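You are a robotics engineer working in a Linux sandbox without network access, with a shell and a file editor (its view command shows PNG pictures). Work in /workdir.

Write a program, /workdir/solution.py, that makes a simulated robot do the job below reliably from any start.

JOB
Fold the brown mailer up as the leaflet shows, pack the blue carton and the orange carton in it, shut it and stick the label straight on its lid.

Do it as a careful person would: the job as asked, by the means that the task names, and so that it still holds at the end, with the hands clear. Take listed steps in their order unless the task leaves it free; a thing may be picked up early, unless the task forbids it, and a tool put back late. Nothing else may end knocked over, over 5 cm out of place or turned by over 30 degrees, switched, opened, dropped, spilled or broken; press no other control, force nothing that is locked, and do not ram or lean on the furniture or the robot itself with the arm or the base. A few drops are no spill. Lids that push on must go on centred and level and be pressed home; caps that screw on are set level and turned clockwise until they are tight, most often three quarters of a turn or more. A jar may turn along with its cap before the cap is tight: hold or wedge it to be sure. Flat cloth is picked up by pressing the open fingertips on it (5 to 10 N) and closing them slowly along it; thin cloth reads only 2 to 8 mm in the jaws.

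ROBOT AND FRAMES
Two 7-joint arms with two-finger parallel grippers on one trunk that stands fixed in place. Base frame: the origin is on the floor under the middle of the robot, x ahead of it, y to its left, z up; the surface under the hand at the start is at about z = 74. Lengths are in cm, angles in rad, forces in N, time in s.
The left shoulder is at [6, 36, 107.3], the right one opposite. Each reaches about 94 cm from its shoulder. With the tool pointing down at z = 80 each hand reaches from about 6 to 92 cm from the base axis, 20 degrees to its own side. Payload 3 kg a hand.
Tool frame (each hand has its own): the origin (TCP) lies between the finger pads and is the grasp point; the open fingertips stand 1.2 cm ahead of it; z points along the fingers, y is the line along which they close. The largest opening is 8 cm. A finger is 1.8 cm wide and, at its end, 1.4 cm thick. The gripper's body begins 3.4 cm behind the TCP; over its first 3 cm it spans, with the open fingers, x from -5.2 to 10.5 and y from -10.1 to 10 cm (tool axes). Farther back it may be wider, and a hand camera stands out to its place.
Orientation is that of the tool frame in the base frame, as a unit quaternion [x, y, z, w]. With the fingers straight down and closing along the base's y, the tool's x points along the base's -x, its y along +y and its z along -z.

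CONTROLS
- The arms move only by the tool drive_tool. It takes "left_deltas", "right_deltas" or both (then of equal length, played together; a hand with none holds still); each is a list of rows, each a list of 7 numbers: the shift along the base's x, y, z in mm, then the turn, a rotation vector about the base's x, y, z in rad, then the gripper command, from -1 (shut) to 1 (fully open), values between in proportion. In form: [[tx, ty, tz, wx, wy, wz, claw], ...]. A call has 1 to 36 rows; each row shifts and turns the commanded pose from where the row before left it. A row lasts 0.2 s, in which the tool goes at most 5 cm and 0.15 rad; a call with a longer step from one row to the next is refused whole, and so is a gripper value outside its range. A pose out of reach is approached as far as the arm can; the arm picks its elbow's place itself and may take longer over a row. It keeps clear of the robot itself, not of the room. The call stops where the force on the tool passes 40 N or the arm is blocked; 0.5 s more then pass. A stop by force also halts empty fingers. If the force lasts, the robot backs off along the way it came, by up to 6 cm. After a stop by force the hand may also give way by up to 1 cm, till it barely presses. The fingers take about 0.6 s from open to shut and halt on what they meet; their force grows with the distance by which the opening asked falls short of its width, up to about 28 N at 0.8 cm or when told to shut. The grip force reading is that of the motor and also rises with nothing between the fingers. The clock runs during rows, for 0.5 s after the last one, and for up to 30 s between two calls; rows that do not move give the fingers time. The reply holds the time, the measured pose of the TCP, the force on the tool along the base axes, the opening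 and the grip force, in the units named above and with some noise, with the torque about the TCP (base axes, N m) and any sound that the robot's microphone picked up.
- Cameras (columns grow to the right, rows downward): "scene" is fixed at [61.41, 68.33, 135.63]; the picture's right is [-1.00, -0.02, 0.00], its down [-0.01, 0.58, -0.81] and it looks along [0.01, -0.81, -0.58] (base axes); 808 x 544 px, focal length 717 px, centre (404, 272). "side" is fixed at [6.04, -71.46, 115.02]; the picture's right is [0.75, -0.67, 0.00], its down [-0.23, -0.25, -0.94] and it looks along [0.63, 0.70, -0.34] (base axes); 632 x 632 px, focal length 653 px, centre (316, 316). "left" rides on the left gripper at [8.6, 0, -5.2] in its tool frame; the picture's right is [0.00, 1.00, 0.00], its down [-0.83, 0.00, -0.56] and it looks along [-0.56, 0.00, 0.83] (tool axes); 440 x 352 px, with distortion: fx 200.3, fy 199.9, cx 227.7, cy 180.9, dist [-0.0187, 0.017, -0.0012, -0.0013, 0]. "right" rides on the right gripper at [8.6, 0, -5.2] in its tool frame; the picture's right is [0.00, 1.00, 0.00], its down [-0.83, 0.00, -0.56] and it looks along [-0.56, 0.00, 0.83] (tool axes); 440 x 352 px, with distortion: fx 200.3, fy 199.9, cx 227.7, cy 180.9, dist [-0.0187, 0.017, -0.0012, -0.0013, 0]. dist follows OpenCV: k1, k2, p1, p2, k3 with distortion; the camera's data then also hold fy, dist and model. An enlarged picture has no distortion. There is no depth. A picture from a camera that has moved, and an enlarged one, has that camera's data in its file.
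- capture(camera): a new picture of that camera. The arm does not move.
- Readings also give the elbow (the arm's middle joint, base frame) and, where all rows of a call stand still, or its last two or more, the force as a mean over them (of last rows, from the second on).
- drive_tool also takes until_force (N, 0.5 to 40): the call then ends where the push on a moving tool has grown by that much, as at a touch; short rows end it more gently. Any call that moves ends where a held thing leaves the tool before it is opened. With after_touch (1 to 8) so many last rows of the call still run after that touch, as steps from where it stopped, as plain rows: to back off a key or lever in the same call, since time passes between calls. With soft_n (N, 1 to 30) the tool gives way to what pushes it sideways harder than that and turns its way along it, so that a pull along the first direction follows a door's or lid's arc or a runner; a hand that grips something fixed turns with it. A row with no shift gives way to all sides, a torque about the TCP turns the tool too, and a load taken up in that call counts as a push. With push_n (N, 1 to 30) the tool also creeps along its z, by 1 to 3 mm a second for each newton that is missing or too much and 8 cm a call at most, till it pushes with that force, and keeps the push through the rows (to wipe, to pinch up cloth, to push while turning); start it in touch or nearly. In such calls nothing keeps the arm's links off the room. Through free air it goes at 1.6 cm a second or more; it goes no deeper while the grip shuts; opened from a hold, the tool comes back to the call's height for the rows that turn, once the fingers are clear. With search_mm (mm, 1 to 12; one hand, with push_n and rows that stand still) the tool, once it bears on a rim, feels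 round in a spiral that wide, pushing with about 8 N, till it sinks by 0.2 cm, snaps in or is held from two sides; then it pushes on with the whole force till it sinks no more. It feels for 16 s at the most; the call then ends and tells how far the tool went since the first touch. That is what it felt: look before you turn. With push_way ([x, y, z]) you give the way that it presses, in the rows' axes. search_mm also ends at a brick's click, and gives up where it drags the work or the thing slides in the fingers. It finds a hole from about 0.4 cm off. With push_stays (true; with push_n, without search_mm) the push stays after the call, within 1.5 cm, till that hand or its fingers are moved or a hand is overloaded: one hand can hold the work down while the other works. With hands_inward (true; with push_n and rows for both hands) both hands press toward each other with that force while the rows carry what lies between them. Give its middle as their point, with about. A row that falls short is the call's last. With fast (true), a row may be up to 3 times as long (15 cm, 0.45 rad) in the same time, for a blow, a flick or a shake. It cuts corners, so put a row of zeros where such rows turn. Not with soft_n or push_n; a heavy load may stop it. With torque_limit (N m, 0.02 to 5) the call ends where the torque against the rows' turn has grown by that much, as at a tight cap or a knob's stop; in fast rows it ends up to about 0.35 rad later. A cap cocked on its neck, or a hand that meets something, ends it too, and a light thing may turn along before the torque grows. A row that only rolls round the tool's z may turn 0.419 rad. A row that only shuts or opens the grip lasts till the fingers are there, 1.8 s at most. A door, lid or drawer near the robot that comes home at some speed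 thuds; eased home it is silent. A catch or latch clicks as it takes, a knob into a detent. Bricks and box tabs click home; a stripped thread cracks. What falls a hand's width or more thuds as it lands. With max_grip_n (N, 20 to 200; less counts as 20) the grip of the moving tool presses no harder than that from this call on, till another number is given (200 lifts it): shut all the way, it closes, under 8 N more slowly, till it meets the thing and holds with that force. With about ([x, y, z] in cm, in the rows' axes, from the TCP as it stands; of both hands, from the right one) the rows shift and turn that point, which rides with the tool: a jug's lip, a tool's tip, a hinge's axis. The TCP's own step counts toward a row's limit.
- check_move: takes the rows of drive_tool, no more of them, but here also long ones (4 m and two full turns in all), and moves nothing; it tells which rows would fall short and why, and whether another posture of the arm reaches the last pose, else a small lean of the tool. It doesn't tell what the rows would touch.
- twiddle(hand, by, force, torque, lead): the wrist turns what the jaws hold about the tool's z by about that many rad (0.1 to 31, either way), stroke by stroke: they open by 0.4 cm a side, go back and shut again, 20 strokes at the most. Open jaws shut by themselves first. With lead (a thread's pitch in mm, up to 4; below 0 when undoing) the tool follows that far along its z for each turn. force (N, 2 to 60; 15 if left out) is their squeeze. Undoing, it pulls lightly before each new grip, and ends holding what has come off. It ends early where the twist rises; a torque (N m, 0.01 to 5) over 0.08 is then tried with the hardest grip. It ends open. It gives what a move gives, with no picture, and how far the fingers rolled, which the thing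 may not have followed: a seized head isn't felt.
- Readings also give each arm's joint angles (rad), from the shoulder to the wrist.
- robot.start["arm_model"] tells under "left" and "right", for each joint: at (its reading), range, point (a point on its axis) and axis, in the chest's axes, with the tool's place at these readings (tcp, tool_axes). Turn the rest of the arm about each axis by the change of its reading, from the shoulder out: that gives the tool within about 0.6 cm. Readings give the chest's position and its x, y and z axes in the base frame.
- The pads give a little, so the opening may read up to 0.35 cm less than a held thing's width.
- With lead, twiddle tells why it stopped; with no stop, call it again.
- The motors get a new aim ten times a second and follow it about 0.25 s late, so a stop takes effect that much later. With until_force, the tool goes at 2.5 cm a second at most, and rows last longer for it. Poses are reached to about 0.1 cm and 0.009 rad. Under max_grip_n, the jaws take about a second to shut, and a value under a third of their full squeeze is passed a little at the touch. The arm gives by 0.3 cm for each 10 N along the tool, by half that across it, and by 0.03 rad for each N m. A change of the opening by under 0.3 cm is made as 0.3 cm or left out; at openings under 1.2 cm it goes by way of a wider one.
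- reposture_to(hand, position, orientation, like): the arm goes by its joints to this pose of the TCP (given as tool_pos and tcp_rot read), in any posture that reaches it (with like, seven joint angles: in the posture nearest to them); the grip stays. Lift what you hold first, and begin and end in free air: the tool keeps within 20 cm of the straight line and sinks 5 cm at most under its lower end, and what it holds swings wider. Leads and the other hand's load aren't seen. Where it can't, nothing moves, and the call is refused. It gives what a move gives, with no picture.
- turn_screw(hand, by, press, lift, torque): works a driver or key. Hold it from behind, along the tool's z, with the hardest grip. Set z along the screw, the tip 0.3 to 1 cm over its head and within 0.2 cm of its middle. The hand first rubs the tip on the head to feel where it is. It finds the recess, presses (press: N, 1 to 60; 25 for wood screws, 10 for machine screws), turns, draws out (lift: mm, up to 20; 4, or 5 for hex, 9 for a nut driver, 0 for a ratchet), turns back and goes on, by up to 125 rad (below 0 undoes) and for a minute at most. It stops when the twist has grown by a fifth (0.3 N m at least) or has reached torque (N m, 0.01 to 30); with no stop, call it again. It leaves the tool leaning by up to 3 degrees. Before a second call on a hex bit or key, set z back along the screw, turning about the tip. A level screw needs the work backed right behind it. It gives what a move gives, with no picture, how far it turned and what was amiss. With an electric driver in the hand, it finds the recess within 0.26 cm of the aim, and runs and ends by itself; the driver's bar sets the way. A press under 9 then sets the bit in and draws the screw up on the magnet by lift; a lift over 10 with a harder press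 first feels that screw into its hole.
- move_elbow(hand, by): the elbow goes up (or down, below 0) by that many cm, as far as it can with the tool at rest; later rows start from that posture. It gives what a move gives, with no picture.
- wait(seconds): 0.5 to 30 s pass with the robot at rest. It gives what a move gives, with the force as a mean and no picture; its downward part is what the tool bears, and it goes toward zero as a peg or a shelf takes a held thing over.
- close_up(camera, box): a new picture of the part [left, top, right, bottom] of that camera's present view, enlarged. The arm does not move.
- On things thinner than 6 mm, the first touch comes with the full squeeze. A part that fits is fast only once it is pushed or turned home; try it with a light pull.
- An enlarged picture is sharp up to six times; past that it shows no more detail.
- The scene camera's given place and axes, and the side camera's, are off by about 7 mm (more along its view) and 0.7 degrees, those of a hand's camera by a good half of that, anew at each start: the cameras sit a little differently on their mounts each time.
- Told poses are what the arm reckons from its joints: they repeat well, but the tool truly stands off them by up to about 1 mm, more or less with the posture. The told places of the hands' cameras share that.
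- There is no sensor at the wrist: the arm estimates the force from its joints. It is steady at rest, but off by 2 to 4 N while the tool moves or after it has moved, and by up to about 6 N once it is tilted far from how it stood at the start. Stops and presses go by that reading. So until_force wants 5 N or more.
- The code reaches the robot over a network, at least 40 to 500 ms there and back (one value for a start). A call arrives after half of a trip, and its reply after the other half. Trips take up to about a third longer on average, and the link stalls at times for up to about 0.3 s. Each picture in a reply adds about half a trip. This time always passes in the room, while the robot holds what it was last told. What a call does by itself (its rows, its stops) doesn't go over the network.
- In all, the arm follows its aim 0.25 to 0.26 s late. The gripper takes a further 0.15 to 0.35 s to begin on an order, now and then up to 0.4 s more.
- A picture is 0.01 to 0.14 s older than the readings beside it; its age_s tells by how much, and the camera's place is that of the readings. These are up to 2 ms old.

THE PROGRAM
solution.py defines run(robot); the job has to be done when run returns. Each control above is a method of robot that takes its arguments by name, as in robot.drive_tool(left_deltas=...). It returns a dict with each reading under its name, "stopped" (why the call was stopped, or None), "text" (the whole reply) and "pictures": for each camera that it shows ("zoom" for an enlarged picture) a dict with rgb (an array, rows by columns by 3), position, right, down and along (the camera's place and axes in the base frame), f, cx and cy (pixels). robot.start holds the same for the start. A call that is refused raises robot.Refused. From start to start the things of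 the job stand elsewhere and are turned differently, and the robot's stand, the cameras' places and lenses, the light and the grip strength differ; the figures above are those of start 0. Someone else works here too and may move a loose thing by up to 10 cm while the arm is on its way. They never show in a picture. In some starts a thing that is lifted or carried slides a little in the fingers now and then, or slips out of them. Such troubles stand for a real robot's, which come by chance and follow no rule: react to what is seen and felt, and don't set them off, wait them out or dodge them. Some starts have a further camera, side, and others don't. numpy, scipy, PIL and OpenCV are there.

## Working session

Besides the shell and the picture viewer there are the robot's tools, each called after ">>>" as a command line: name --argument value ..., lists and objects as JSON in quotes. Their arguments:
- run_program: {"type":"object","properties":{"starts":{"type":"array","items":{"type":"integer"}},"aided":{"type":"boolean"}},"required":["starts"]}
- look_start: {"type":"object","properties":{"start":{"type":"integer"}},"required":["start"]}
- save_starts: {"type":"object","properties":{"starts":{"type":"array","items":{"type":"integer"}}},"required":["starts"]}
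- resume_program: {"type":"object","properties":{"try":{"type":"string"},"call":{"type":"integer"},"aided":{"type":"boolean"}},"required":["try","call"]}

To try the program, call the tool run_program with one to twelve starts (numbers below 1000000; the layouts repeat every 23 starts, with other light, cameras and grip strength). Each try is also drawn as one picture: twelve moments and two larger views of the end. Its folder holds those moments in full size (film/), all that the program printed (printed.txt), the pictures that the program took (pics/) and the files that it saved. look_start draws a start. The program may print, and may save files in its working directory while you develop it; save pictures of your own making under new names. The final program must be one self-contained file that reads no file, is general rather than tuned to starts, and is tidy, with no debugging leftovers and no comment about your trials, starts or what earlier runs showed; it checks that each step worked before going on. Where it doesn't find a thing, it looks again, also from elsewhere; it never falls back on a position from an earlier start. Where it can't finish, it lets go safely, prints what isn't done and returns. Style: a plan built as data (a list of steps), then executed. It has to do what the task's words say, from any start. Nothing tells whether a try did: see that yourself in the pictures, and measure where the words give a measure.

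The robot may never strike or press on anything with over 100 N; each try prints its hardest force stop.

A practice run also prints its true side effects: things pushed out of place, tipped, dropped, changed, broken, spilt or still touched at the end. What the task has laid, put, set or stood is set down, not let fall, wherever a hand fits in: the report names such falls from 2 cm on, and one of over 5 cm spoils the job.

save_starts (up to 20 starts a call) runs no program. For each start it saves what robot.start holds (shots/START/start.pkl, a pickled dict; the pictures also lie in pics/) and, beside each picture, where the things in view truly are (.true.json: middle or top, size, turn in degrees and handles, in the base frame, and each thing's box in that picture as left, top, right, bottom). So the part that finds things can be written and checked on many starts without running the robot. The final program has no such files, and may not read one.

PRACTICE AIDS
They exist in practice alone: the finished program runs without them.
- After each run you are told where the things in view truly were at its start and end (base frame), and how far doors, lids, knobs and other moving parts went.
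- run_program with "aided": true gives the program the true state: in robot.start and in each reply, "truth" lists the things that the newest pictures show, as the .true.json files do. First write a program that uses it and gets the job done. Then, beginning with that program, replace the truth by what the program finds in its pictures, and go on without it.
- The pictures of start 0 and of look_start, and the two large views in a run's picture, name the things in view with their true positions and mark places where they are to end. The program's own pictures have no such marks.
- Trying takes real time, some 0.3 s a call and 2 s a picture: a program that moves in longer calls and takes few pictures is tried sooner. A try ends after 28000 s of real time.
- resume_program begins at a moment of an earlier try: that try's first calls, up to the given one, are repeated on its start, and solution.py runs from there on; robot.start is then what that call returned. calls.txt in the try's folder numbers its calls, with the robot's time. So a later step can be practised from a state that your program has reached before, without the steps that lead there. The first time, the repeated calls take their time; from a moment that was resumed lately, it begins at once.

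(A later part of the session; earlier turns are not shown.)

```bash
cd /workdir && sed -n 1,420p src/p8.py
```

```text
# ---------------------------------------------------------------- the job

TABLE_HEIGHT = 74.0
HOME_X = 63.0
CARTON_SLOTS = {"blue": -4.0, "orange": 2.5}
LABEL_X = 3.0
SIDE_CREASES = ("outer", "top", "inner")
TUCKING = ((46, 87), (50, 90), (54, 98), (58, 107), (62, 114), (65, 114), (68, 108), (72, 102))


class Job:
    """What is known of the things on the table, and the actions that fold and pack the mailer."""

    def __init__(self, robot):
        self.robot, self.arms = robot, Arms(robot)
        self.mounts, self.views, self.overviews = {}, [], 0
        self.box, self.cartons, self.label = {}, {}, None
        self.table = self.obstacles = self.keep_out = None
        self.places, self.clicks_before = {}, {}
        self.parked, self.creased, self.locked, self.packed = set(), set(), set(), set()

    # ------------------------------------------------ moving in the mailer's frame

    def move(self, hand, way, other_way=None, **options):
        """Move one hand, or both, through right-hand poses of the mailer's frame."""
        frame, ways = Frame(**self.box), {hand: way, OTHER[hand]: other_way}
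        self.arms.move({hand: [frame.pose(pose.on(hand)) for pose in way]
                        for hand, way in ways.items() if way}, **options)

    def here(self, hand):
        return Frame(**self.box).local_pose(self.arms.aim[hand]).on(hand)

    def go_home(self):
        """Both hands go up, out and to where their cameras see the mailer."""
        middle = Frame(**self.box).point(SPIN_CENTRE)[1] if self.box else 0
        frame, ways = Frame(HOME_X, np.clip(middle, -26, 10), TABLE_HEIGHT, FACING), {}
        for hand in HANDS:
            now = frame.local_pose(self.arms.aim[hand]).on(hand)
            raised = now.level(max(now.at[2], 14))
            ways[hand] = [frame.pose(pose.on(hand))
                          for pose in (raised, raised.shifted(x=max(20 - raised.at[0], 0)), HOME)]
        try:
            self.arms.move(ways, dwell=0.2)
        except Trouble:
            self.let_go()
            for hand in HANDS:
                self.arms.reposture(hand, ways[hand][-1])
            self.arms.move({hand: way[-1:] for hand, way in ways.items()}, dwell=0.2)
        for hand in HANDS:
            self.arms.settle(hand)
            self.arms.square_elbow(hand)

    def let_go(self):
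        """Lower a held carton, open the fingers and draw each low hand back, last the one that holds the card down."""
        for hand, force in list(self.arms.pushes.items()):
            with suppress(Trouble):
                self.arms.press(hand, force, 1)
        self.arms.settle("right")
        if self.holds_carton():
            self.arms.feel("right", self.arms.aim["right"].level(TABLE_HEIGHT + 1), 2.5)
        for hand in sorted(HANDS, key=self.arms.pushes.__contains__):
            self.arms.settle(hand)
            now = self.arms.pose(hand)
            if now.at[2] < TABLE_HEIGHT + 18:
                gap = min(now.gap + 1.5, 8) if now.gap > 0.15 else 0
                with suppress(Trouble):
                    self.arms.move({hand: [now.opened(gap)]}, dwell=0.6)
                    self.arms.move({hand: [Pose(now.at - 8 * now.rot.apply(Z), now.rot, gap)]}, 8)
                self.arms.settle(hand)

    def hold_down(self, hand, pose, force=16):
        self.confirm(hand)
        self.land(hand, pose, force)

    def land(self, hand, pose, force):
        """Land the open fingertips on the card and keep it pressed to the table."""
        self.move(hand, [pose.shifted(z=0.6)], speed=8)
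        self.arms.feel(hand, Frame(**self.box).pose(pose.shifted(z=-0.6).on(hand)))
        self.arms.press(hand, force, 1)

    def take_wall(self, hand, grip, other_way=None):
        """Come from above and in front, and shut the fingers on the front wall."""
        before = grip.shifted(y=-2).opened(6)
        self.move(hand, [before.shifted(x=8, z=12), before.shifted(z=7)], other_way)
        self.confirm(hand)
        self.move(hand, [before, grip.opened(2)], speed=10)
        self.move(hand, [grip], dwell=0.2)
        if not 0.08 < self.arms.pose(hand).gap < 0.7:
            raise Trouble("the front wall is not between the fingers")

    def leave_wall(self, hand):
        grip = self.here(hand).opened(2)
        self.move(hand, [grip], dwell=0.4)
        self.move(hand, [grip.shifted(y=-0.3, z=3.2), grip.shifted(y=-2, z=7)], speed=12)

    # ------------------------------------------------ looking

    def capture(self, camera):
        self.arms.call(self.robot.capture, camera=camera)
        return View(camera, self.arms.reading["pictures"][camera], self.mounts.get(camera, np.zeros(6)))

    def overview(self):
        """Pictures of the whole table from several places, each time from new ones."""
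        views = [self.capture("scene")]
        sway = (0, 8, -8)[self.overviews % 3]
        self.overviews += 1
        for x, y, z, yaw, lean in ((48, 26, 35, 0, 0), (60, 28, 33, 45, 0), (63, 21, 32, 100, 12)):
            self.arms.move({hand: [Pose(vec(x + sway / 2, sway - 5 - s * y, TABLE_HEIGHT + z),
                                        attitude(s * yaw, 0, s * lean), 8)] for hand, s in SIGN.items()},
                           dwell=0.2)
            views += [self.capture(hand) for hand in HANDS]
        return views

    def survey(self):
        """Find the things, the table and what is in the way, and choose where to work."""
        views = self.overview()
        self.box = find_mailer(views, dict(z=TABLE_HEIGHT, yaw=0), 180)
        self.go_home()
        views += [self.capture(hand) for hand in HANDS]
        self.calibrate(views)
        self.table, edge = find_table(views, TABLE_HEIGHT)
        around = self.table & (room_left(footprint(mailer_solids(self.box))) > 1.5)
        self.cartons = {colour: find_carton(views, colour, TABLE_HEIGHT, around) for colour in CARTON_SLOTS}
        self.label = find_label(views, TABLE_HEIGHT, around)
        cartons = footprint([block(*CARTON)(carton)[0] for carton in self.cartons.values()])
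        hidden = around & (from_above(views, "table", TABLE_HEIGHT) == 0) & (room_left(cartons) > 2.5)
        self.obstacles = (ndimage.binary_opening(hidden, iterations=2)
                          | footprint(block(*LABEL, 0)(self.label) + feeder_top(self.label)))
        site, bench, self.keep_out = choose_sites(self.box, edge, self.table, self.obstacles, self.cartons)
        self.places = dict(edge=site, bench=bench, packing=bench, closing=closing_place(site, bench, self.obstacles))

    def calibrate(self, views):
        """Fit the flat mailer, and with it the cameras' mounts, to the pictures."""
        fit, match = fit_outline(views, [view.mask("card") for view in views], mailer_solids, self.box,
                                 dict(x=2, y=2, yaw=4) | mount_errors(views, 0.4), (14, 10, 6, 4, 3, 2, 2))
        if match < 0.5:
            raise Trouble("the mailer's outline is not as expected")
        self.box = {name: fit[name] for name in self.box}
        for view in views:
            view.mount = self.mounts[view.camera] = view.mount + [fit[view.camera, i] for i in range(6)]

    def look(self):
        """Measure the mailer's place and folds; if it is not found, search the table and look again."""
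        loose = [name for name in PANELS if name in self.box and name not in self.locked]
        for least in (0.55, 0.45, 0.35):
            self.go_home()
            self.views = [self.capture(hand) for hand in HANDS]
            box, match = track_mailer(self.views, self.box, loose)
            if match > least:
                self.box = box
                return self.note_locks()
            self.box = find_mailer(self.overview(), self.box, 80 if loose else 180)
        raise Trouble("the mailer does not look as it should")

    def note_locks(self):
        """A locked side no longer moves, and with two of them neither do the front and back walls."""
        sides = [side for side in HANDS if self.side_is_locked(side)]
        self.locked = {f"{side} {name}" for side in sides for name in (*SIDE_CREASES, "front ear", "back ear")}
        self.locked |= {"front", "back"} if len(sides) == 2 else set()
        self.box.update(dict.fromkeys(self.locked, 90))

    def confirm(self, *hands):
        """Make sure, just before a touch, that the mailer is still where it was."""
        box, match = fit_mailer([self.capture(hand) for hand in hands], self.box, ())
        if match < 0.25 or not is_near(box, self.box, 0.9, 0.9, 4):
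            raise Trouble("the mailer has moved")

    def is_at(self, place, along=2.2, across=4, turned=8):
        return is_near(self.box, self.places[place], along, across, turned)

    # ------------------------------------------------ cartons

    def room(self):
        return room_left(self.obstacles | raised_panels(self.box))

    def make_room(self, carton):
        """Draw the mailer aside if the carton lies too close to its walls for the hand."""
        if (raised_panels(self.box) & (np.linalg.norm(GRID - [carton["x"], carton["y"]], axis=2) < 11)).any():
            self.places["packing"] = dict(self.places["bench"], y=self.box["y"] + 11)
            self.go_home()
            self.carry("packing")
            self.look()

    def pick(self, colour):
        """Take the carton, looking at it from close above until it is seen to stay; returns the grip."""
        for _ in range(4):
            before = self.cartons[colour]
            self.make_room(before)
            above = Frame(**before).pose(carton_grip(before, self.room())).opened(8).shifted(z=10)
            self.arms.move({"right": [above.level(self.arms.aim["right"].at[2]), above]}, dwell=0.2)
            carton = self.cartons[colour] = self.find_again(colour)
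            if math.hypot(carton["x"] - before["x"], carton["y"] - before["y"]) < 2:
                grip = carton_grip(carton, self.room())
                self.grasp(Frame(**carton).pose(grip), 2.4)
                return grip
            self.arms.move({"right": [self.arms.aim["right"].level(TABLE_HEIGHT + HOME.at[2])]})
        raise Trouble("the carton does not stay in one place")

    def pick_inside(self, colour, grip):
        """Take hold again of a carton that has slipped into the mailer."""
        self.move("right", [grip.shifted(y=-2).level(z).opened(8) for z in (20, 13)], dwell=0.2)
        x, _, _ = find_packed([self.capture("right")], colour, self.box)
        grip = grip.shifted(x=np.clip(x, -3, 3) - grip.at[0])
        self.move("right", [grip.level(8).opened(grip.gap + 1.8)])
        self.grasp(Frame(**self.box).pose(grip), 1.8)

    def grasp(self, pose, play):
        wide, tight = pose.opened(min(pose.gap + play, 8)), pose.opened(pose.gap - 0.8)
        self.arms.move({"right": [wide.shifted(z=1.8)]}, 12)
        if self.arms.feel("right", wide, 2.5):
            raise Trouble("a finger has landed on the carton")
        self.arms.move({"right": [tight]}, dwell=0.4)
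        self.arms.move({"right": [tight.shifted(z=1.5)]}, 10)
        self.check_carton_held()

    def find_again(self, colour):
        """Where the carton is now, seen from the right hand or else in an overview."""
        around = self.table & ~self.obstacles & ~footprint(mailer_solids(self.box))
        try:
            return find_carton([self.capture("right")], colour, TABLE_HEIGHT, around)
        except Trouble:
            self.go_home()
            carton = find_carton(self.overview(), colour, TABLE_HEIGHT, around)
            self.go_home()
            return carton

    def holds_carton(self):
        return self.arms.pose("right").gap > max(self.arms.aim["right"].gap + 0.3, CARTON[0] - 0.5)

    def check_carton_held(self):
        if not self.holds_carton():
            raise Trouble("the carton is not in the fingers")

    def set_down(self, pose):
        self.check_carton_held()
        self.arms.move({"right": [pose.shifted(z=1.2)]}, 8)
        self.check_carton_held()
        self.arms.feel("right", pose.shifted(z=-0.8))
        landed = self.arms.aim["right"].opened(min(pose.gap + 1.5, 8))
        self.arms.move({"right": [landed]}, dwell=0.4)
        self.arms.move({"right": [landed.shifted(z=2.5)]}, 10)

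    def out_of_the_way(self, colour):
        return colour in self.parked or lies_clear(self.cartons[colour], self.keep_out)

    def park(self, colour, grip=None):
        """Put the carton on the nearest free spot that the work does not need."""
        grip, room = grip or self.pick(colour), self.room()
        held = self.arms.aim["right"].shifted(z=1.5)
        place, _ = parking_place(colour, self.cartons, self.keep_out, self.table, room)
        goals = [Frame(**dict(place, yaw=place["yaw"] + turn)).pose(grip).opened(held.gap) for turn in (0, 180)]
        goal = max(goals, key=lambda goal: min(comfort("right", goal, room), 1) - (goal.rot * held.rot.inv()).magnitude() / 9)
        self.arms.move({"right": [held, goal.shifted(z=3)]})
        self.check_carton_held()
        self.cartons[colour] = place
        self.set_down(goal)
        self.parked.add(colour)

    def is_inside(self, colour):
        return area_seen(self.views, colour, self.box, rectangle(-7.5, 7.5, -5, 5), CARD + CARTON[2]) > 5

    def is_packed(self, colour):
        return colour in self.packed and self.is_inside(colour)

    def fetch(self, colour, goal):
        """Carry the carton low round the lid, then over the side wall to above its goal."""
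        grip = self.pick(colour)
        if grip.at[2] < 2 or grip.gap > CARTON[0]:
            self.park(colour, grip)
            raise Trouble("the carton had to be laid out better first")
        held = self.here("right").level(4.8)
        x, y, z = held.at
        self.move("right", [held, held._replace(at=vec(max(x, 25), min(y, 13), z)), goal._replace(at=vec(25, -3, z))])
        self.check_carton_held()
        self.confirm("left")
        self.move("right", [goal._replace(at=vec(20, -2, 8.7)), goal.shifted(y=-1.2).level(8.7), goal.level(7)])

    def pack(self, colour):
        """Lower the carton in where the fingers have room, and push it on to its place."""
        slot = CARTON_SLOTS[colour]
        goal = Pose(vec(np.clip(slot, -2.5, 2.5), -0.2, 2 + CARD), stance(), CARTON[0] - 0.8)
        if self.is_inside(colour):
            self.pick_inside(colour, goal.opened(CARTON[0]))
        else:
            self.fetch(colour, goal)
        self.set_down(Frame(**self.box).pose(goal))
        self.packed.add(colour)
        if slot < goal.at[0]:
            pusher = goal.opened(0).shifted(x=4.3, z=0.2)
            self.move("right", [pusher.shifted(z=2.5), pusher, pusher.shifted(x=slot + 3.65 - pusher.at[0]),
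                                pusher.shifted(x=-1.5)], speed=8)
        self.move("right", [self.here("right").level(8), goal.shifted(y=-2).level(14).opened(8)])

    # ------------------------------------------------ the folds

    def slide(self):
        """Cage the flat mailer between two fingertips and slide it toward the table's edge."""
        cage, route = choose_slide(self.box, self.places["edge"], room_left(self.obstacles))

        def poses(states, slack):
            holds = {hand: in_nook(states, *hold, slack) for hand, hold in cage.items()}
            return {hand: [hold._replace(at=at) for at in hold.at] for hand, hold in holds.items()}

        for hand in set(HANDS) - set(cage):
            self.arms.move({hand: [Pose(vec(45, -40 * SIGN[hand], TABLE_HEIGHT + 32), attitude(45 * SIGN[hand]), 8)]})
        self.arms.move({hand: [pose.shifted(z=17), pose.shifted(z=9)] for hand, (pose,) in poses(route[:1], 0.9).items()})
        self.confirm(*cage)
        landing = poses([self.box], 0.9)
        self.arms.move({hand: [pose.shifted(z=0.55)] for hand, (pose,) in landing.items()}, 12)
        rises = {}
        for hand, (pose,) in landing.items():
            self.arms.feel(hand, pose.shifted(z=-0.55), 0.6)
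            rises[hand] = max(self.arms.pose(hand).at[2] - pose.at[2], 0.04) + SOLE_CLEARANCE
            self.arms.move({hand: [pose.shifted(z=rises[hand])]})
        if max(rises.values()) > 0.8 * CARD + SOLE_CLEARANCE:
            raise Trouble("a finger has landed on the mailer")
        self.arms.move({hand: [pose.shifted(z=rises[hand]) for pose in way + poses(route[-1:], 0.7)[hand]]
                        for hand, way in poses(route, 0.2).items()}, 8)
        self.box.update(route[-1])

    def fold_front(self):
        """Fold the overhanging front wall well past upright, so that it springs back to upright."""
        hand, fold = "right" if self.box["y"] > 0 else "left", self.box.get("front", 0)
        rest, start = on_card(1.5, 1.5, stance(180, back=26)), ramp(fold - 12)
        self.move(hand, [start.shifted(10, -6, 16), start.shifted(0, -6, 10)],
                  [rest.shifted(10, 0, 14), rest.shifted(z=5)])
        self.hold_down(OTHER[hand], rest, 20)
        self.move(hand, [start.shifted(y=-4), start], speed=15)
        self.box.update({"front": 85, "left front ear": -15, "right front ear": -15})
        self.move(hand, [ramp(angle) for angle in steps(fold, 140, 10)], speed=8)
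        self.arms.press(hand, 24, 7)
        self.creased.add("front")
        self.arms.ease_off(hand, 1.5)
        self.move(hand, [self.here(hand).shifted(0, -1.5, 1.5), ramp(80).shifted(0, -3, 6)], speed=12)
        self.arms.ease_off(OTHER[hand])

    def raise_back(self):
        """Tilt the mailer by its front wall, get a finger under the lid, and raise the back wall."""
        grip, start = wall_grip(3, self.box["front"]), behind_lid(26)
        self.take_wall("left", grip, [Pose(vec(25, 14, 16), stance(), 0), start.shifted(7, 0, 4)])
        self.move("left", [grip.turned(about(Y, tilt), 20 * X) for tilt in (6, 12, 17)],
                  [start.shifted(x=6)], speed=8, dwell=0.4)
        self.box.update({"back": 42, "lid": 5, "left wing": 0, "right wing": 5})
        self.move("right", [start], speed=8)
        resting = grip.turned(about(X, 13), vec(0, -FLOOR_EDGE, -0.2))
        self.move("left", [resting], speed=5, dwell=0.2)
        self.move("left", [resting.opened(3)], dwell=0.4)
        self.move("left", [resting.opened(3).shifted(y=-1.5).level(10), ON_FLOOR.shifted(z=9)], speed=15)
        self.move("left", [ON_FLOOR.shifted(z=2.2)], speed=10)
        self.arms.feel("left", Frame(**self.box).pose(ON_FLOOR.shifted(z=-0.6).on("left")))
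        self.arms.press("left", 16, 1.4)
        self.move("right", [*map(behind_lid, steps(26, 92, 9))], speed=10, dwell=2)
        self.move("right", [*map(behind_lid, steps(92, 36, 10)), behind_lid(34).shifted(x=8)], speed=12)
        self.arms.ease_off("left")

    def fold_back(self):
        """Bend the back wall over by the lid and press it down, so that it springs back to upright."""
        first = max(self.box["back"] + self.box.get("lid", 0) / 2 - 14, 28)
        start = behind_lid(first)
        self.move("left", [ON_FLAP.shifted(z=10), ON_FLAP.shifted(z=5)],
                  [Pose(vec(26, 12, 18), stance(), 0), start.shifted(9, 0, 2)])
        self.hold_down("left", ON_FLAP, 20)
        self.box.update({"back": 86, "left back ear": -15, "right back ear": -15})
        self.move("right", [start.shifted(x=5), *map(behind_lid, steps(first, 145, 8))], speed=9)
        self.move("right", [*map(over_back_wall, (143, 151, 160))], speed=3, dwell=7)
        self.creased.add("back")
        self.move("right", [over_back_wall(140), *map(behind_lid, steps(130, 68, 10)), behind_lid(66).shifted(9, 0, 2)],
                  speed=12)
        self.arms.ease_off("left")

    def carry(self, place):
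        """Draw the mailer to one of its places by the front wall."""
        hand, grip = "right" if self.box["y"] > -17 else "left", wall_grip(3, self.box["front"])
        self.take_wall(hand, grip)
        self.move(hand, [grip.shifted(z=0.3)], speed=5)
        self.box.update(self.places[place])
        self.move(hand, [grip.shifted(z=0.3), grip], speed=10, spin=20)
        self.leave_wall(hand)

    def fold_ears(self, hand):
        """Sweep this side's ears inward, well past square, while the other hand holds its flap."""
        walls = {end: np.clip(self.box[name], 78, 88) for end, name in ((1, "back"), (-1, "front"))}
        start = on_ear(1, -30, walls[1])
        self.move(hand, [start.shifted(5, 0, 9)], [ON_FLAP.shifted(z=10), ON_FLAP.shifted(z=5)])
        self.hold_down(OTHER[hand], ON_FLAP)
        self.box.update({f"{hand} back ear": 86, f"{hand} front ear": 86})
        self.move(hand, [start.shifted(x=5), start.shifted(x=2.5), start], speed=12)
        self.move(hand, [on_ear(1, fold, walls[1]) for fold in steps(-15, 150, 15)], speed=6, dwell=5)
        rest, start = on_ear(1, 78, walls[1]), on_ear(-1, -28, walls[-1])
        self.move(hand, [on_ear(1, fold, walls[1]) for fold in steps(150, 78, 18)]
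                  + [rest.shifted(0, -0.5, 2), rest.shifted(1, -1.5, 7)], speed=12)
        self.move(hand, [start.shifted(0, -1, 8), start.shifted(y=-1), start])
        self.move(hand, [on_ear(-1, fold, walls[-1]) for fold in steps(-28, 145, 12)], speed=7, dwell=5)
        self.move(hand, [on_ear(-1, fold, walls[-1]) for fold in steps(145, 70, 18)]
                  + [on_ear(-1, 70, walls[-1]).shifted(z=8)], speed=12)
        self.arms.ease_off(OTHER[hand])

    def side_turn(self, hand):
        """How far the side flap's three creases are folded in all."""
        return sum(self.box.get(f"{hand} {name}", 0) for name in SIDE_CREASES)

    def has_clicked(self, hand):
        return self.arms.clicks > self.clicks_before.get(hand, math.inf)

    def side_is_locked(self, hand):
        return self.has_clicked(hand) and self.side_turn(hand) > 240

    def fold_side(self, hand):
        """Fold the side flap over the ears, roll its inner wall down and lock it."""
        outer, turn = self.box.get(f"{hand} outer", 0), self.side_turn(hand)
        self.take_wall(OTHER[hand], SIDE_GRIP)
        if turn < 240:
            self.clicks_before[hand] = self.arms.clicks
            if self.side_is_locked(OTHER[hand]) or self.box.get("lid", 0) > 2:
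                self.nudge_lid(hand, -1, 38)
            else:
                self.nudge_lid(hand, 1, 20)
        self.box.update({f"{hand} {name}": 90 for name in SIDE_CREASES})
        if turn < 100:
```

```bash
cd /workdir && sed -n 420,600p src/p8.py && cat src/p9.py
```

```text
        if turn < 100:
            self.hook_flap(hand, (outer + turn) / 2)
        if turn < 240:
            start = flap_roll(80)
            self.move(hand, [start.shifted(4, 0, 4), start.shifted(4, 0, -1.2), start.shifted(-2, 0, -0.5),
                             *map(flap_roll, steps(115, 150, 12))], speed=12)
            self.move(hand, [flap_roll(turn) for turn in steps(150, 240, 7)], speed=5)
        else:
            self.move(hand, [astride_side(8.3, 0, 4).level(12), astride_side(8.3, 0, 4)], speed=12)
        self.lock_side(hand)

    def nudge_lid(self, hand, way, lean):
        """Push the lid forward, which rights the back wall, or backward, out of a flap's way."""
        start = lid_nudge(way, -20).shifted(y=3 * way)
        self.move(hand, [start.shifted(10, 0, 4), start.shifted(8, 0, 2), start])
        self.move(hand, [lid_nudge(way, angle) for angle in steps(-20, lean, 12)], speed=8, dwell=2)
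        self.move(hand, [lid_nudge(way, angle) for angle in steps(lean, -15, 18)]
                  + [lid_nudge(way, -15).shifted(10, 0, 2)], speed=14)

    def hook_flap(self, hand, first):
        """Tilt the mailer to get a finger under the side flap, and bend the flap over the ears."""
        tilt, pivot = max(14 - first, 0), 9 if self.side_is_locked(OTHER[hand]) else 20

        def finger(turn, angle):
            return flap_hook(turn).turned(about(Y, -angle), -pivot * X)

        def holder(angle):
            return SIDE_GRIP.turned(about(Y, angle), pivot * X)

        start = finger(first, tilt)
        self.move(hand, [start.shifted(4, 0, 7), start.shifted(4, 0, 2)])
        self.move(hand, [start.shifted(4, 0, -0.5)], [holder(angle) for angle in steps(0, tilt, 5)], speed=8, dwell=0.4)
        self.move(hand, [start.shifted(z=-0.5), start], speed=8)
        shares = steps(0, 1, 0.15)[1:]
        self.move(hand, [finger(first + 55 * share, tilt * (1 - share)) for share in shares],
                  [holder(tilt * (1 - share)) for share in shares], speed=6)
        self.move(hand, [flap_hook(turn) for turn in steps(first + 55, 190, 11)], speed=7, dwell=2)
        self.move(hand, [*map(flap_hook, steps(190, 100, 18)), flap_hook(100).shifted(2, 0, 3.5)], speed=12)

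    def lock_side(self, hand):
        """Press the doubled wall's tabs home; if they do not click, again with the back wall righted."""
        holder = OTHER[hand]
        self.press_side(hand)
        if not self.has_clicked(hand):
            self.leave_wall(holder)
            start = lid_nudge(1, -20).shifted(y=3)
            self.move(holder, [start.shifted(9, -8, 4), start.shifted(8, 0, 2), start])
            self.move(holder, [lid_nudge(1, angle) for angle in steps(-20, 14, 12)], speed=6)
            self.press_side(hand)
            self.move(holder, [lid_nudge(1, -15), lid_nudge(1, -15).shifted(10, 0, 2)], speed=12)
        self.move(hand, [self.here(hand).opened(7)], dwell=0.6)
        self.move(hand, [astride_side(8.5, 0, 7).level(10)], speed=12)
        if self.here(holder).at[2] < 6:
            self.leave_wall(holder)

    def press_side(self, hand):
        """Squeeze the doubled wall while rocking it, then press it down with the palm."""
        self.move(hand, [astride_side(8.05, -2, 2.3)], speed=3, dwell=0.2)
        with suppress(Trouble):
            self.move(hand, [astride_side(8.2, 3, 1.2), astride_side(8.4, 7, 0.5), astride_side(8.5, 12, 0.3),
                             astride_side(8.5, 0, 0.3)], speed=1, spin=9)
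        self.move(hand, [astride_side(8.5, 0, 0.7)], speed=3, spin=20, dwell=0.4)
        self.arms.press(hand, 28, 2.4)
        self.arms.ease_off(hand, 0.7)

    def fold_wing(self, hand):
        """Sweep the wing forward and squeeze it against the lid."""
        start = on_wing(-25)
        self.take_wall(OTHER[hand], wall_grip(3),
                       [Pose(vec(27, 6, 22), stance(0, 20), 7), start.shifted(8, 0, 6)])
        self.box[f"{hand} wing"] = 85
        self.move(hand, [start.shifted(x=4), start], speed=12)
        self.move(hand, [on_wing(fold) for fold in steps(0, 135, 15)], speed=8)
        self.move(hand, [wing_squeeze(3.6), wing_squeeze(1.9)], speed=5, dwell=1.6)
        self.move(hand, [on_wing(130), on_wing(100), on_wing(70), on_wing(70).shifted(x=3)], speed=10)
        self.move(hand, [self.here(hand).shifted(x=10)], speed=15)
        self.leave_wall(OTHER[hand])

    def kink_tuck(self):
        """Take the tuck flap deep between the fingers and bend it forward."""
        fold = self.box.get("tuck", 0)
        start = tuck_grip(self.box.get("lid", 0), fold)
        self.move("left", [start.opened(8).shifted(x=10, z=7), start.opened(8).shifted(z=7)])
        self.confirm("left")
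        self.box.update(lid=0, tuck=25)
        self.move("left", [start.opened(8)], speed=8)
        self.move("left", [start], dwell=0.2)
        self.move("left", [tuck_grip(-2, angle).shifted(z=-0.3) for angle in steps(fold, 52, 9)],
                  speed=4, spin=20, dwell=2)
        self.move("left", [tuck_grip(-2, 40), tuck_grip(-2, 28)], speed=6)
        self.move("left", [tuck_grip(-2, 28).opened(8)], dwell=0.6)
        self.move("left", [tuck_grip(-2, 28).opened(8).shifted(y=-1.5, z=7)], speed=12)

    def fold_tuck(self):
        """Fold the kinked tuck flap down with the palm."""
        fold = self.box["tuck"]
        start = on_tuck_edge(self.box.get("lid", 0), fold).shifted(z=0.6)
        self.move("left", [start.shifted(x=10, z=6), start.shifted(z=6)])
        self.confirm("left")
        self.box.update(lid=2, tuck=48)
        self.move("left", [start], speed=8)
        self.move("left", [on_tuck_edge(4, angle) for angle in steps(fold + 10, 90, 9)], speed=3, dwell=1.6)
        self.move("left", [*(on_tuck_edge(4, angle) for angle in (75, 60, 45)), on_tuck_edge(4, 45).shifted(z=7)],
                  speed=10)

    def shut_lid(self):
        """Steer the tuck flap in behind the front wall, against a backstop, and press the lid home."""
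        lid, fold = self.box["lid"], self.box["tuck"] - 3
        marks = [(lid + 12 * share ** 1.5, fold + (84 - fold) * share) for share in steps(0, 1, 0.34)]
        marks += [(angle, 85) for angle in range(18, 43, 6) if angle > lid + 14]
        way = [steer(*mark, np.interp(mark[0], [0, 30], [10, 20])) for mark in marks]
        self.move("left", [way[0].shifted(8, 0.5, 5), way[0].shifted(0, 0.5, 4.2)],
                  [Pose(vec(26, 10, 18), stance(0, 20), 0), BACKSTOP.shifted(8, 3, 3), BACKSTOP.shifted(1, 2, 0)])
        self.confirm("left")
        self.box.update(lid=90, tuck=90)
        self.move("left", way, [BACKSTOP.shifted(1, 2, 0)] * min(len(way) - 1, 4) + [BACKSTOP], speed=6)
        self.move("left", [steer(angle, tuck) for angle, tuck in TUCKING if angle > marks[-1][0]], speed=3.5)
        self.move("left", [lid_push(lid) for lid in (72, 76, 80, 85, 89)], speed=5)
        self.move("left", [lid_push(89).level(12)], [BACKSTOP.shifted(1, 2, 0), BACKSTOP.shifted(10, 3, 6)], speed=10)
        thumb = Pose(vec(-1, -3.5, 6.65), stance(90), 0)
        self.move("left", [thumb.level(10), thumb], speed=6, dwell=2)

    # ------------------------------------------------ the label

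    def label_is_on(self):
        return all(area_seen([view], "white", self.box, rectangle(-1, 7, -5, 5), LID_HINGE[2]) > 22
                   for view in self.views)

    def see_label(self):
        """Look at the feeder from close above; tells whether the label lies on it."""
        above = Pose(vec(-2, -3, 14), about(X, 14) * stance(-90), 8)
        self.arms.move({"left": [Frame(**self.label).pose(above)]}, dwell=0.4)
        label = find_label_near(self.capture("left"), self.label)
        self.label = label or self.label
        return label is not None

    def take_label(self):
        """Pinch the label's overhanging end and peel it off its feeder."""
        if not self.see_label():
            self.go_home()
            self.label = find_label(self.overview(), TABLE_HEIGHT, self.table & ~raised_panels(self.box))
            self.go_home()
            if not self.see_label():
                raise Trouble("there is no label on the feeder")
        frame, before, pinched = Frame(**self.label), label_pinch(2, 2.8).shifted(y=-0.15), label_pinch(58, 0)
        for way, speed in (([before.shifted(y=-4, z=8), before.shifted(y=-4)], 22), ([before], 5),
                           ([label_pinch(22, 1.8), label_pinch(42, 1.3), label_pinch(58, 1.3)], 2), ([pinched], 2)):
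            self.arms.move({"left": [*map(frame.pose, way)]}, speed, dwell=0.2)
        self.arms.kept_shut = "left"
        self.arms.move({"left": [frame.pose(pinched.shifted(y=y, z=z)) for y, z in ((-0.4, 2.5), (-1.4, 5.5), (-3.4, 8.5))]}, 3)
        if self.see_label():
            self.arms.kept_shut = None
            raise Trouble("the label is still on its feeder")

    def stick_label(self):
        """Lay the label from its free end, hold it down, let go and press it on."""
        if not self.arms.kept_shut:
            self.take_label()
        laid = label_laying(1, -LABEL_X, 7.7)
        start = label_laying(0, -LABEL_X, 7.7)
        self.move("left", [Pose(vec(0, -3, 21), stance(90), 0), start.shifted(z=6)],
                  [dab(LABEL_X, 2.5).shifted(16, 6, 10)])
        self.confirm("left", "right")
        self.move("left", [start.shifted(z=1)], speed=8)
        self.move("left", [start, laid], speed=3)
        hold = dab(LABEL_X, 2.3)
        self.move("right", [hold.shifted(6, 3, 4), hold.shifted(z=1)])
        self.move("right", [hold.shifted(z=-0.25)], speed=2, dwell=0.6)
        opened, self.arms.kept_shut = laid.shifted(0, 0.55, 0.45).opened(1.4), None
        self.move("left", [opened], speed=2, dwell=0.6)
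        self.move("left", [opened.shifted(y=-3.5)], speed=2)
        self.move("left", [opened.shifted(0, -8, 5), HOME.opened(0)], speed=15)
        for x, y in ((0, 0), (0, -2.6), (-1.4, -2.6), (1.4, -2.6), (1.4, 2.6), (-1.4, 2.6)):
            press = dab(LABEL_X + x, y)
            self.move("right", [self.here("right").shifted(z=1), press.shifted(z=0.7), press.shifted(z=-0.3)],
                      speed=5, dwell=0.4)

# ---------------------------------------------------------------- the plan

Step = namedtuple("Step", "title action done place tries", defaults=(None, 3))


def make_plan(job):
    """The steps in their order: the action, the test that it has been achieved, and the mailer's place for it."""
    def folded(least, *panels):
        return lambda: all(job.box.get(panel, 0) > least for panel in panels)

    def stands(wall):
        return lambda: wall in job.creased and job.box[wall] > 78

    plan = [Step("find the things", job.survey, lambda: bool(job.places))]
    plan += [Step(f"move the {colour} carton aside", partial(job.park, colour), partial(job.out_of_the_way, colour),
                  tries=5) for colour in CARTON_SLOTS]
    plan += [
        Step("slide the mailer to the table's edge", job.slide, partial(job.is_at, "edge", 0.9, 2.5, 4.5), tries=8),
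        Step("fold the front wall up", job.fold_front, stands("front")),
        Step("raise the back wall", job.raise_back, folded(28, "back")),
        Step("fold the back wall up", job.fold_back, stands("back")),
        Step("draw the mailer to the bench", partial(job.carry, "bench"), partial(job.is_at, "bench", 2, 3, 5)),
    ]
    plan += [Step(f"fold the {side} ears in", partial(job.fold_ears, side),
                  folded(62, f"{side} front ear", f"{side} back ear"), "bench") for side in HANDS[::-1]]
    plan += [Step(f"fold and lock the {side} side", partial(job.fold_side, side),
                  partial(job.side_is_locked, side), "bench") for side in HANDS]
    plan += [Step(f"pack the {colour} carton", partial(job.pack, colour), partial(job.is_packed, colour), "packing", 6)
             for colour in CARTON_SLOTS]
    plan += [Step(f"fold the {side} wing", partial(job.fold_wing, side), folded(62, f"{side} wing"), "bench")
             for side in HANDS]
    plan += [
        Step("draw the mailer to the middle", partial(job.carry, "closing"), partial(job.is_at, "closing", 2, 2.5, 7)),
        Step("kink the tuck flap", job.kink_tuck, folded(17, "tuck"), "closing"),
        Step("fold the tuck flap", job.fold_tuck, folded(38, "tuck"), "closing"),
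        Step("shut the lid", job.shut_lid, folded(82, "lid")),
        Step("stick the label on", job.stick_label, job.label_is_on),
    ]
    return plan


def carry_out(job, step):
    """Try a step until it is seen to be achieved."""
    for _ in range(step.tries):
        if step.done():
            return
        try:
            if step.place and not job.is_at(step.place):
                job.carry(step.place)
                job.look()
            step.action()
        except Trouble as trouble:
            print(f"Could not {step.title} this time: {trouble}.")
            job.let_go()
        if job.box:
            job.look()
    if not step.done():
        raise Trouble("every try has failed")


def run(robot):
    job = Job(robot)
    plan = make_plan(job)
    for number, step in enumerate(plan):
        try:
            carry_out(job, step)
        except Trouble as trouble:
            print(f"Stopped: {trouble}. Not done: {'; '.join(step.title for step in plan[number:])}.")
            with suppress(Trouble):
                job.let_go()
            return
    print("The mailer is folded, packed, shut and labelled.")
```

```bash
cd /workdir && cat src/p5.py && cat src/p7.py
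```

```text
# ---------------------------------------------------------------- the arms

ROW_TIME = 0.2
ROWS_PER_CALL = 36


def shoulder(hand):
    return vec(6, -36 * SIGN[hand])


def spare_reach(hand, pose):
    """How much farther from the shoulder the wrist could go."""
    x, y, z = pose.rot.inv().apply(vec(*shoulder(hand), 107.3) - pose.at).T
    return 71.9 - np.hypot(np.hypot(x, y) - 8.8, z + 21)


def blend(hand, first, last, share):
    """A pose on the way between two poses; the fingers take their last opening at once."""
    start, end = yaw_and_lean(hand, first.rot), yaw_and_lean(hand, last.rot)
    return Pose(first.at + (last.at - first.at) * share,
                attitude(*(start + (end - start) * share)), last.gap)


def duration(hand, first, last, speed, spin):
    turns = [blend(hand, first, last, share).rot for share in np.linspace(0, 1, 7)]
    sharpest = max((b * a.inv()).magnitude() for a, b in zip(turns, turns[1:]))
    return max(np.linalg.norm(last.at - first.at) / speed, math.degrees(sharpest) * 6 / spin)


def row(first, last):
    shift, turn = (last.at - first.at) * 10, (last.rot * first.rot.inv()).as_rotvec()
    return [float(value) for value in (*shift, *turn, np.clip(last.gap / 4 - 1, -1, 1))]


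class Arms:
    """Takes the hands through poses of the base frame and keeps the newest readings."""

    def __init__(self, robot):
        self.robot, self.reading, self.clicks = robot, robot.start, 0
        self.aim = {hand: self.pose(hand) for hand in HANDS}
        self.kept_shut, self.pushes = None, {}

    def pose(self, hand):
        return Pose(vec(*self.reading[f"{hand}_tool_pos"]),
                    Rotation.from_quat(self.reading[f"{hand}_tcp_rot"]),
                    self.reading[f"{hand}_grip_width"])

    def settle(self, hand):
        """Count the next rows from where the hand really is."""
        self.aim[hand] = self.pose(hand).opened(self.aim[hand].gap)

    def call(self, control, **arguments):
        """Run one control; returns why it ended early, if it did."""
        try:
            reply = control(**arguments)
        except self.robot.Refused as refusal:
            raise Trouble(f"the robot refused: {refusal}") from None
        self.reading = {**self.reading, **reply}
        self.clicks += str(reply.get("heard")).count("click")
        return reply["stopped"] or ("a pose is out of reach" if "out of reach" in reply["text"] else None)

    def move(self, ways, speed=22, spin=42, dwell=0, **options):
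        """Take each hand through its list of poses, the hands keeping step with each other."""
        ways = {hand: [pose.opened(0) for pose in way] if hand == self.kept_shut else way
                for hand, way in ways.items()}
        track = [{hand: self.aim[hand] for hand in ways}]
        self.pushes = {hand: force for hand, force in self.pushes.items() if hand not in ways}
        for index in range(max(map(len, ways.values()))):
            legs = {hand: (hand, track[-1][hand], way[min(index, len(way) - 1)])
                    for hand, way in ways.items()}
            seconds = max(duration(*leg, speed, spin) for leg in legs.values())
            track += [{hand: blend(*leg, share) for hand, leg in legs.items()}
                      for share in steps(0, 1, ROW_TIME / max(seconds, 1e-3))[1:]]
        track += track[-1:] * round(dwell / ROW_TIME)
        for first in range(0, len(track) - 1, ROWS_PER_CALL):
            part = track[first:first + ROWS_PER_CALL + 1]
            rows = {f"{hand}_deltas": [row(a[hand], b[hand]) for a, b in zip(part, part[1:])]
                    for hand in ways}
            stop = self.call(self.robot.drive_tool, **rows, **options)
            self.aim.update(part[-1])
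            if stop:
                for hand in ways:
                    self.settle(hand)
                if "left the tool" not in stop:
                    raise Trouble(stop)
                rest = track[first + int(re.search(r"row (\d+)", stop)[1]):]
                self.move({hand: [poses[hand] for poses in rest] for hand in ways},
                          speed, spin, **options)
                return

    def feel(self, hand, goal, speed=1.5):
        """Move toward the goal until the hand meets something; tells whether it did."""
        try:
            self.move({hand: [goal]}, speed, until_force=6)
        except Trouble:
            return True
        return False

    def press(self, hand, force, seconds):
        """Push down with this force, and keep pushing after the call."""
        rows = [row(self.aim[hand], self.aim[hand])] * min(round(seconds / ROW_TIME), ROWS_PER_CALL)
        stop = self.call(self.robot.drive_tool, **{f"{hand}_deltas": rows}, push_n=force,
                         push_way=[0, 0, -1], push_stays=True)
        self.settle(hand)
        if stop:
            raise Trouble(stop)
        self.pushes[hand] = force

    def ease_off(self, hand, rise=2.5):
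        """End a push by lifting the hand."""
        self.move({hand: [self.aim[hand].shifted(z=rise)]}, 10, dwell=0.2)
        self.settle(hand)

    def square_elbow(self, hand):
        """Bring the elbow back over the line from shoulder to hand, if it has drifted."""
        if abs(self.reading[f"{hand}_joint angles"][2]) > 0.45:
            self.reposture(hand, self.aim[hand])

    def reposture(self, hand, pose):
        out = pose.at[:2] - shoulder(hand)
        bearing = math.atan2(out[1], out[0])
        roll = bearing - math.radians(yaw_and_lean(hand, pose.rot)[0])
        like = [SIGN[hand] * bearing, 0.2, 0, 1.95, 0, 1.0, SIGN[hand] * roll]
        self.call(self.robot.reposture_to, hand=hand, position=pose.at.tolist(),
                  orientation=pose.rot.as_quat().tolist(), like=like)
        self.settle(hand)

# ---------------------------------------------------------------- where to work

FACING = -90
OVERHANG_SETBACK = 6.7
BENCH_DISTANCES = (57, 58.5, 61)
SPIN_CENTRE = vec(0, 6.3, 0)
NOOKS = {"front": (13.55, -5.3), "back": (13.55, 5.3), "tuck": (7.25, 21.15)}
NOOK_PAIRS = [("front", "back"), ("back", "front"), ("front", "tuck"), ("tuck", "front")]
HAND_OUTLINE = np.array([(x, y, -3.4) for x in (-2.9, 2.9) for y in steps(-10.3, 10.3, 2.5)]
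                        + [(x, y, -5) for x in steps(-5.3, 11.3, 2.5) for y in (-1.5, 1.5)])
SOLE_CLEARANCE = 0.13
SOLE = np.array([(x, y, 1.2) for x in steps(-0.9, 0.9, 0.15) for y in steps(-1.35, 1.35, 0.15)])

# What the mailer and the hands sweep over, at the table's edge and at the bench: first
# at the height of tall things, then at the height of the cartons.
EDGE_SWEEP = [rectangle(-31, 0, -3, 3), rectangle(-25, 22, -11, 11), rectangle(0, 32, 0, 28)]
BENCH_SWEEP = [rectangle(-31, 31, -7, 5), rectangle(-26, 26, -13, 13), rectangle(0, 30, 0, 22)]
CLOSING_SWEEP = [rectangle(-11, 11, -13, 13), rectangle(0, 30, 0, 22)]
EDGE_LOW_SWEEP = [rectangle(0, 28, 10, 20.5)]
CARRY_SWEEP = [rectangle(-21, 21, -6, 7)]
BENCH_LOW_SWEEP = [rectangle(-20, 21, -13, 16), rectangle(0, 30, -3.5, 2.5)]


def room_left(taken):
    return ndimage.distance_transform_edt(~taken) * CELL


def raised_panels(box):
    return footprint([corners for corners in mailer_solids(box) if corners[:, 2].max() > box["z"] + 3])


def swept(outlines, *states):
    """The cells under these outlines as their frame goes straight from state to state."""
    return footprint([np.vstack([Frame(**state).point(prism(outline, 0, 0)) for state in states])
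                      for outline in outlines])


def slide_route(box, site):
    """The flat mailer's states as it is shifted, turned on a spot within easy reach, and put on the site."""
    def line(first, last):
        return np.linspace(first, last, 1 + math.ceil(np.linalg.norm(last - first) / 1.5))

    start, end = (Frame(**state).point(SPIN_CENTRE) for state in (box, site))
    turn = wrap(site["yaw"] - box["yaw"])
    spot = end - X * np.clip(end[0] - 55, 0, 6) * (abs(turn) > 15)
    marks = [(centre, box["yaw"]) for centre in line(start, spot)]
    marks += [(spot, box["yaw"] + angle) for angle in steps(0, turn, 4)[1:]]
    marks += [(centre, box["yaw"] + turn) for centre in line(spot, end)[1:]]
    return [dict(zip("xyz", centre - about(Z, yaw).apply(SPIN_CENTRE)), yaw=yaw) for centre, yaw in marks]


def slide_sweep(box, site):
    flat = np.vstack([panel.corners for panel in PANELS.values()])
    return footprint([Frame(**state).point(flat) for state in slide_route(box, site)])


def closing_place(site, bench, obstacles):
    """A free place near the bench at which the left hand reaches over the upright lid."""
    places = [dict(bench, x=max(site["x"], BENCH_DISTANCES[0]), y=max(bench["y"], y)) for y in (-5, -7, -9)]
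    return min(places, key=lambda place: (swept(CLOSING_SWEEP, place) & obstacles).sum())


def carton_keep_out(site, bench):
    """Where no carton may lie: in the way of the folding, or to be fetched past the upright lid."""
    lid = Frame(**bench).point([12, 6, 0])[:2] - shoulder("right")
    out = GRID - shoulder("right")
    reach = np.linalg.norm(out, axis=2)
    along, beside = out @ lid / reach, out @ [lid[1], -lid[0]] / reach
    return (swept(EDGE_LOW_SWEEP, site) | swept(CARRY_SWEEP, site, bench) | swept(BENCH_LOW_SWEEP, bench)
            | ((along < reach) & (beside < 6)) | (reach > 83) | (reach < 35))


def carton_with(margin):
    return block(CARTON[0] + 2 * margin, CARTON[1] + 2 * margin, CARTON[2])


def lies_clear(carton, keep_out):
    return not (footprint(carton_with(0.3)(carton)) & keep_out).any()


def parking_place(colour, cartons, keep_out, table, room):
    """The nearest place for this carton off the cells to be kept free, and what speaks against it."""
    carton = cartons[colour]
    others = footprint([carton_with(2)(other)[0] for name, other in cartons.items() if name != colour])
    drawbacks = (keep_out + 20 * (others | ~table)) * CELL ** 2
    costs = np.array([covered(drawbacks, carton_with(1), yaw) for yaw in (0, 90)])
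    costs += np.linalg.norm(GRID - [carton["x"], carton["y"]], axis=2) / 30 + (12 - room).clip(0)
    costs += 5 * (np.linalg.norm(GRID - shoulder("right"), axis=2) - 75).clip(0)
    turn, *cell = np.unravel_index(costs.argmin(), costs.shape)
    return dict(zip("xy", GRID[tuple(cell)]), z=carton["z"], yaw=90 * turn), costs.min()


def choose_sites(box, edge, table, obstacles, cartons):
    """The mailer's place at the table's edge, its place for the later folds, and the cells they need."""
    choices, room = [], room_left(obstacles)
    for y in (*range(-30, -1, 2), *range(2, 15, 2)):
        site = dict(x=edge + OVERHANG_SETBACK, y=y, z=box["z"], yaw=FACING)
        on_the_way = slide_sweep(box, site)
        for x in {max(site["x"], x) for x in BENCH_DISTANCES}:
            bench = dict(site, x=x)
            blocked = (on_the_way | swept(EDGE_SWEEP, site) | swept(BENCH_SWEEP, site, bench)) & obstacles
            keep_out, places = on_the_way | carton_keep_out(site, bench) | ~table, dict(cartons)
            cost = blocked.sum() / 2 + 0.3 * abs(abs(y) - 8) + 0.5 * abs(x - 58)
            for colour in cartons:
                if not lies_clear(cartons[colour], keep_out):
                    places[colour], drawback = parking_place(colour, places, keep_out, table, room)
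                    cost += 1 + 2 * drawback
            choices.append((cost, site, bench, keep_out))
    return min(choices, key=lambda choice: choice[0])[1:]


def comfort(hand, pose, room):
    """By about how many cm a low hand keeps within reach and off tall things; it may have many places."""
    reach = np.linalg.norm(pose.at[..., :2] - shoulder(hand), axis=-1)
    yaw = yaw_and_lean(hand, pose.rot)[0] * SIGN[hand]
    clearance = value_at(room, pose.at[..., None, :] + pose.rot.apply(HAND_OUTLINE)).min(-1)
    margin = np.min([reach - 30, spare_reach(hand, pose) - 1.2, clearance - 1], 0)
    return np.minimum(margin, min(yaw + 50, 225 - yaw) / 5)


def in_nook(states, nook, side, rot, slack):
    """Closed fingertips on the table, in a concave corner of the flat mailer, for each of its states."""
    sole = rot.apply(SOLE)
    depth = sole[:, 2].min()
    sole = sole[sole[:, 2] < depth + 0.2] * [1, 1, 0]
    corner = vec(SIGN[side] * NOOKS[nook][0], NOOKS[nook][1], 0)
    x, y, z, yaw = np.array([[state[name] for name in ("x", "y", "z", "yaw")] for state in states]).T
    turns = Rotation.from_rotvec(np.outer(np.radians(yaw), Z)).as_matrix()
    outward = np.sign(corner)
    offsets = outward * (slack - (sole @ turns * outward).min(1))
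    return Pose(np.c_[x, y, z - depth] + np.einsum("nij,nj->ni", turns, corner + offsets), rot, 0)


def stretch_kept(margins):
    """For how many states the margins stay positive, and the least margin among them."""
    margins = np.minimum.accumulate(margins)
    return (margins >= 0).sum(), margins[margins >= 0].min(initial=3)


def best_hold(route, room, hand, nook, side, rots=None):
    """The hold in this nook that the hand can keep longest, with its margins and places."""
    holds = []
    for rot in rots or [attitude(SIGN[hand] * yaw) for yaw in (0, 30, 60, 90, 120, 150, 180, -30)]:
        pose = in_nook(route, nook, side, rot, 0.9)
        margins = comfort(hand, pose, room)
        holds.append((stretch_kept(margins), (nook, side, rot), margins, pose.at[:, :2]))
    return max(holds, key=lambda hold: hold[0])[1:]


def choose_cage(route, room):
    """The two opposite nooks by which the hands take the mailer farthest along its route.

    Returns each hand's nook, side and orientation, and the part of the route that they cover.
    """
    def beside_arm(hand, own, other):
        arm, out = own - shoulder(hand), other - shoulder(hand)
        return SIGN[hand] * (arm[:, 0] * out[:, 1] - arm[:, 1] * out[:, 0]) / np.linalg.norm(arm, axis=1)

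    cages = []
    for nooks, sides in product(NOOK_PAIRS, (HANDS, HANDS[::-1])):
        holds, margins, (left, right) = zip(*map(partial(best_hold, route, room), HANDS, nooks, sides))
        apart = np.maximum(beside_arm("left", left, right), beside_arm("right", right, left))
        cages.append((stretch_kept(np.min([*margins, apart - 17], 0)), dict(zip(HANDS, holds))))
    (count, _), cage = max(cages, key=lambda cage: cage[0])
    return cage, route[:count]


def choose_slide(box, site, room):
    """A cage if one makes headway; else one finger's short push toward the middle, after which one does."""
    whole = slide_route(box, site)
    cage, route = choose_cage(whole, room)
    if len(route) >= min(len(whole), 4):
        return cage, route
    pushes = []
    for hand, nook, side, lean in product(HANDS, NOOKS, HANDS, (0, 9, 18)):
        way = Frame(**box).turn.apply(SPIN_CENTRE - [SIGN[side] * NOOKS[nook][0], NOOKS[nook][1], 0])
        route = [dict(box, x=box["x"] + x, y=box["y"] + y)
                 for x, y, _ in np.outer(steps(0, 5.5, 1.5), way / np.linalg.norm(way))]
        leaning = [about(Z, math.degrees(math.atan2(way[1], way[0]))) * attitude(yaw, lean) for yaw in (0, 180)]
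        hold, margins, _ = best_hold(route, room, hand, nook, side, lean and leaning)
        if margins.min() >= 0 and room[footprint(mailer_solids(route[-1]))].min() > 0:
            onward = choose_cage(slide_route(route[-1], site), room)[1]
            distance = math.hypot(route[-1]["x"] - site["x"], route[-1]["y"] - site["y"])
            pushes.append((len(onward) - lean / 9 - distance, {hand: hold}, route))
    if not pushes:
        raise Trouble("there is no room for a finger beside the mailer")
    return max(pushes, key=lambda push: push[0])[1:]


def carton_grip(carton, room):
    """The right hand's best grip, in the carton's frame: upright across its short side if possible."""
    def merit(grip):
        pose = Frame(**carton).pose(grip)
        yaw, *lean = yaw_and_lean("right", pose.rot)
        return (min(comfort("right", pose, room), 1) - abs(yaw - 30) / 900
                - np.linalg.norm(lean) / 60 - 0.3 * (grip.gap > CARTON[0]))

    return max((Pose(about(Z, yaw).apply([0, -0.4 + lean / 25, 2 - lean / 150]),
                     about(Z, yaw) * stance(back=lean), CARTON[yaw // 90 % 2])
                for yaw in (0, 90, 180, 270) for lean in (0, 20, 34)), key=merit)
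```

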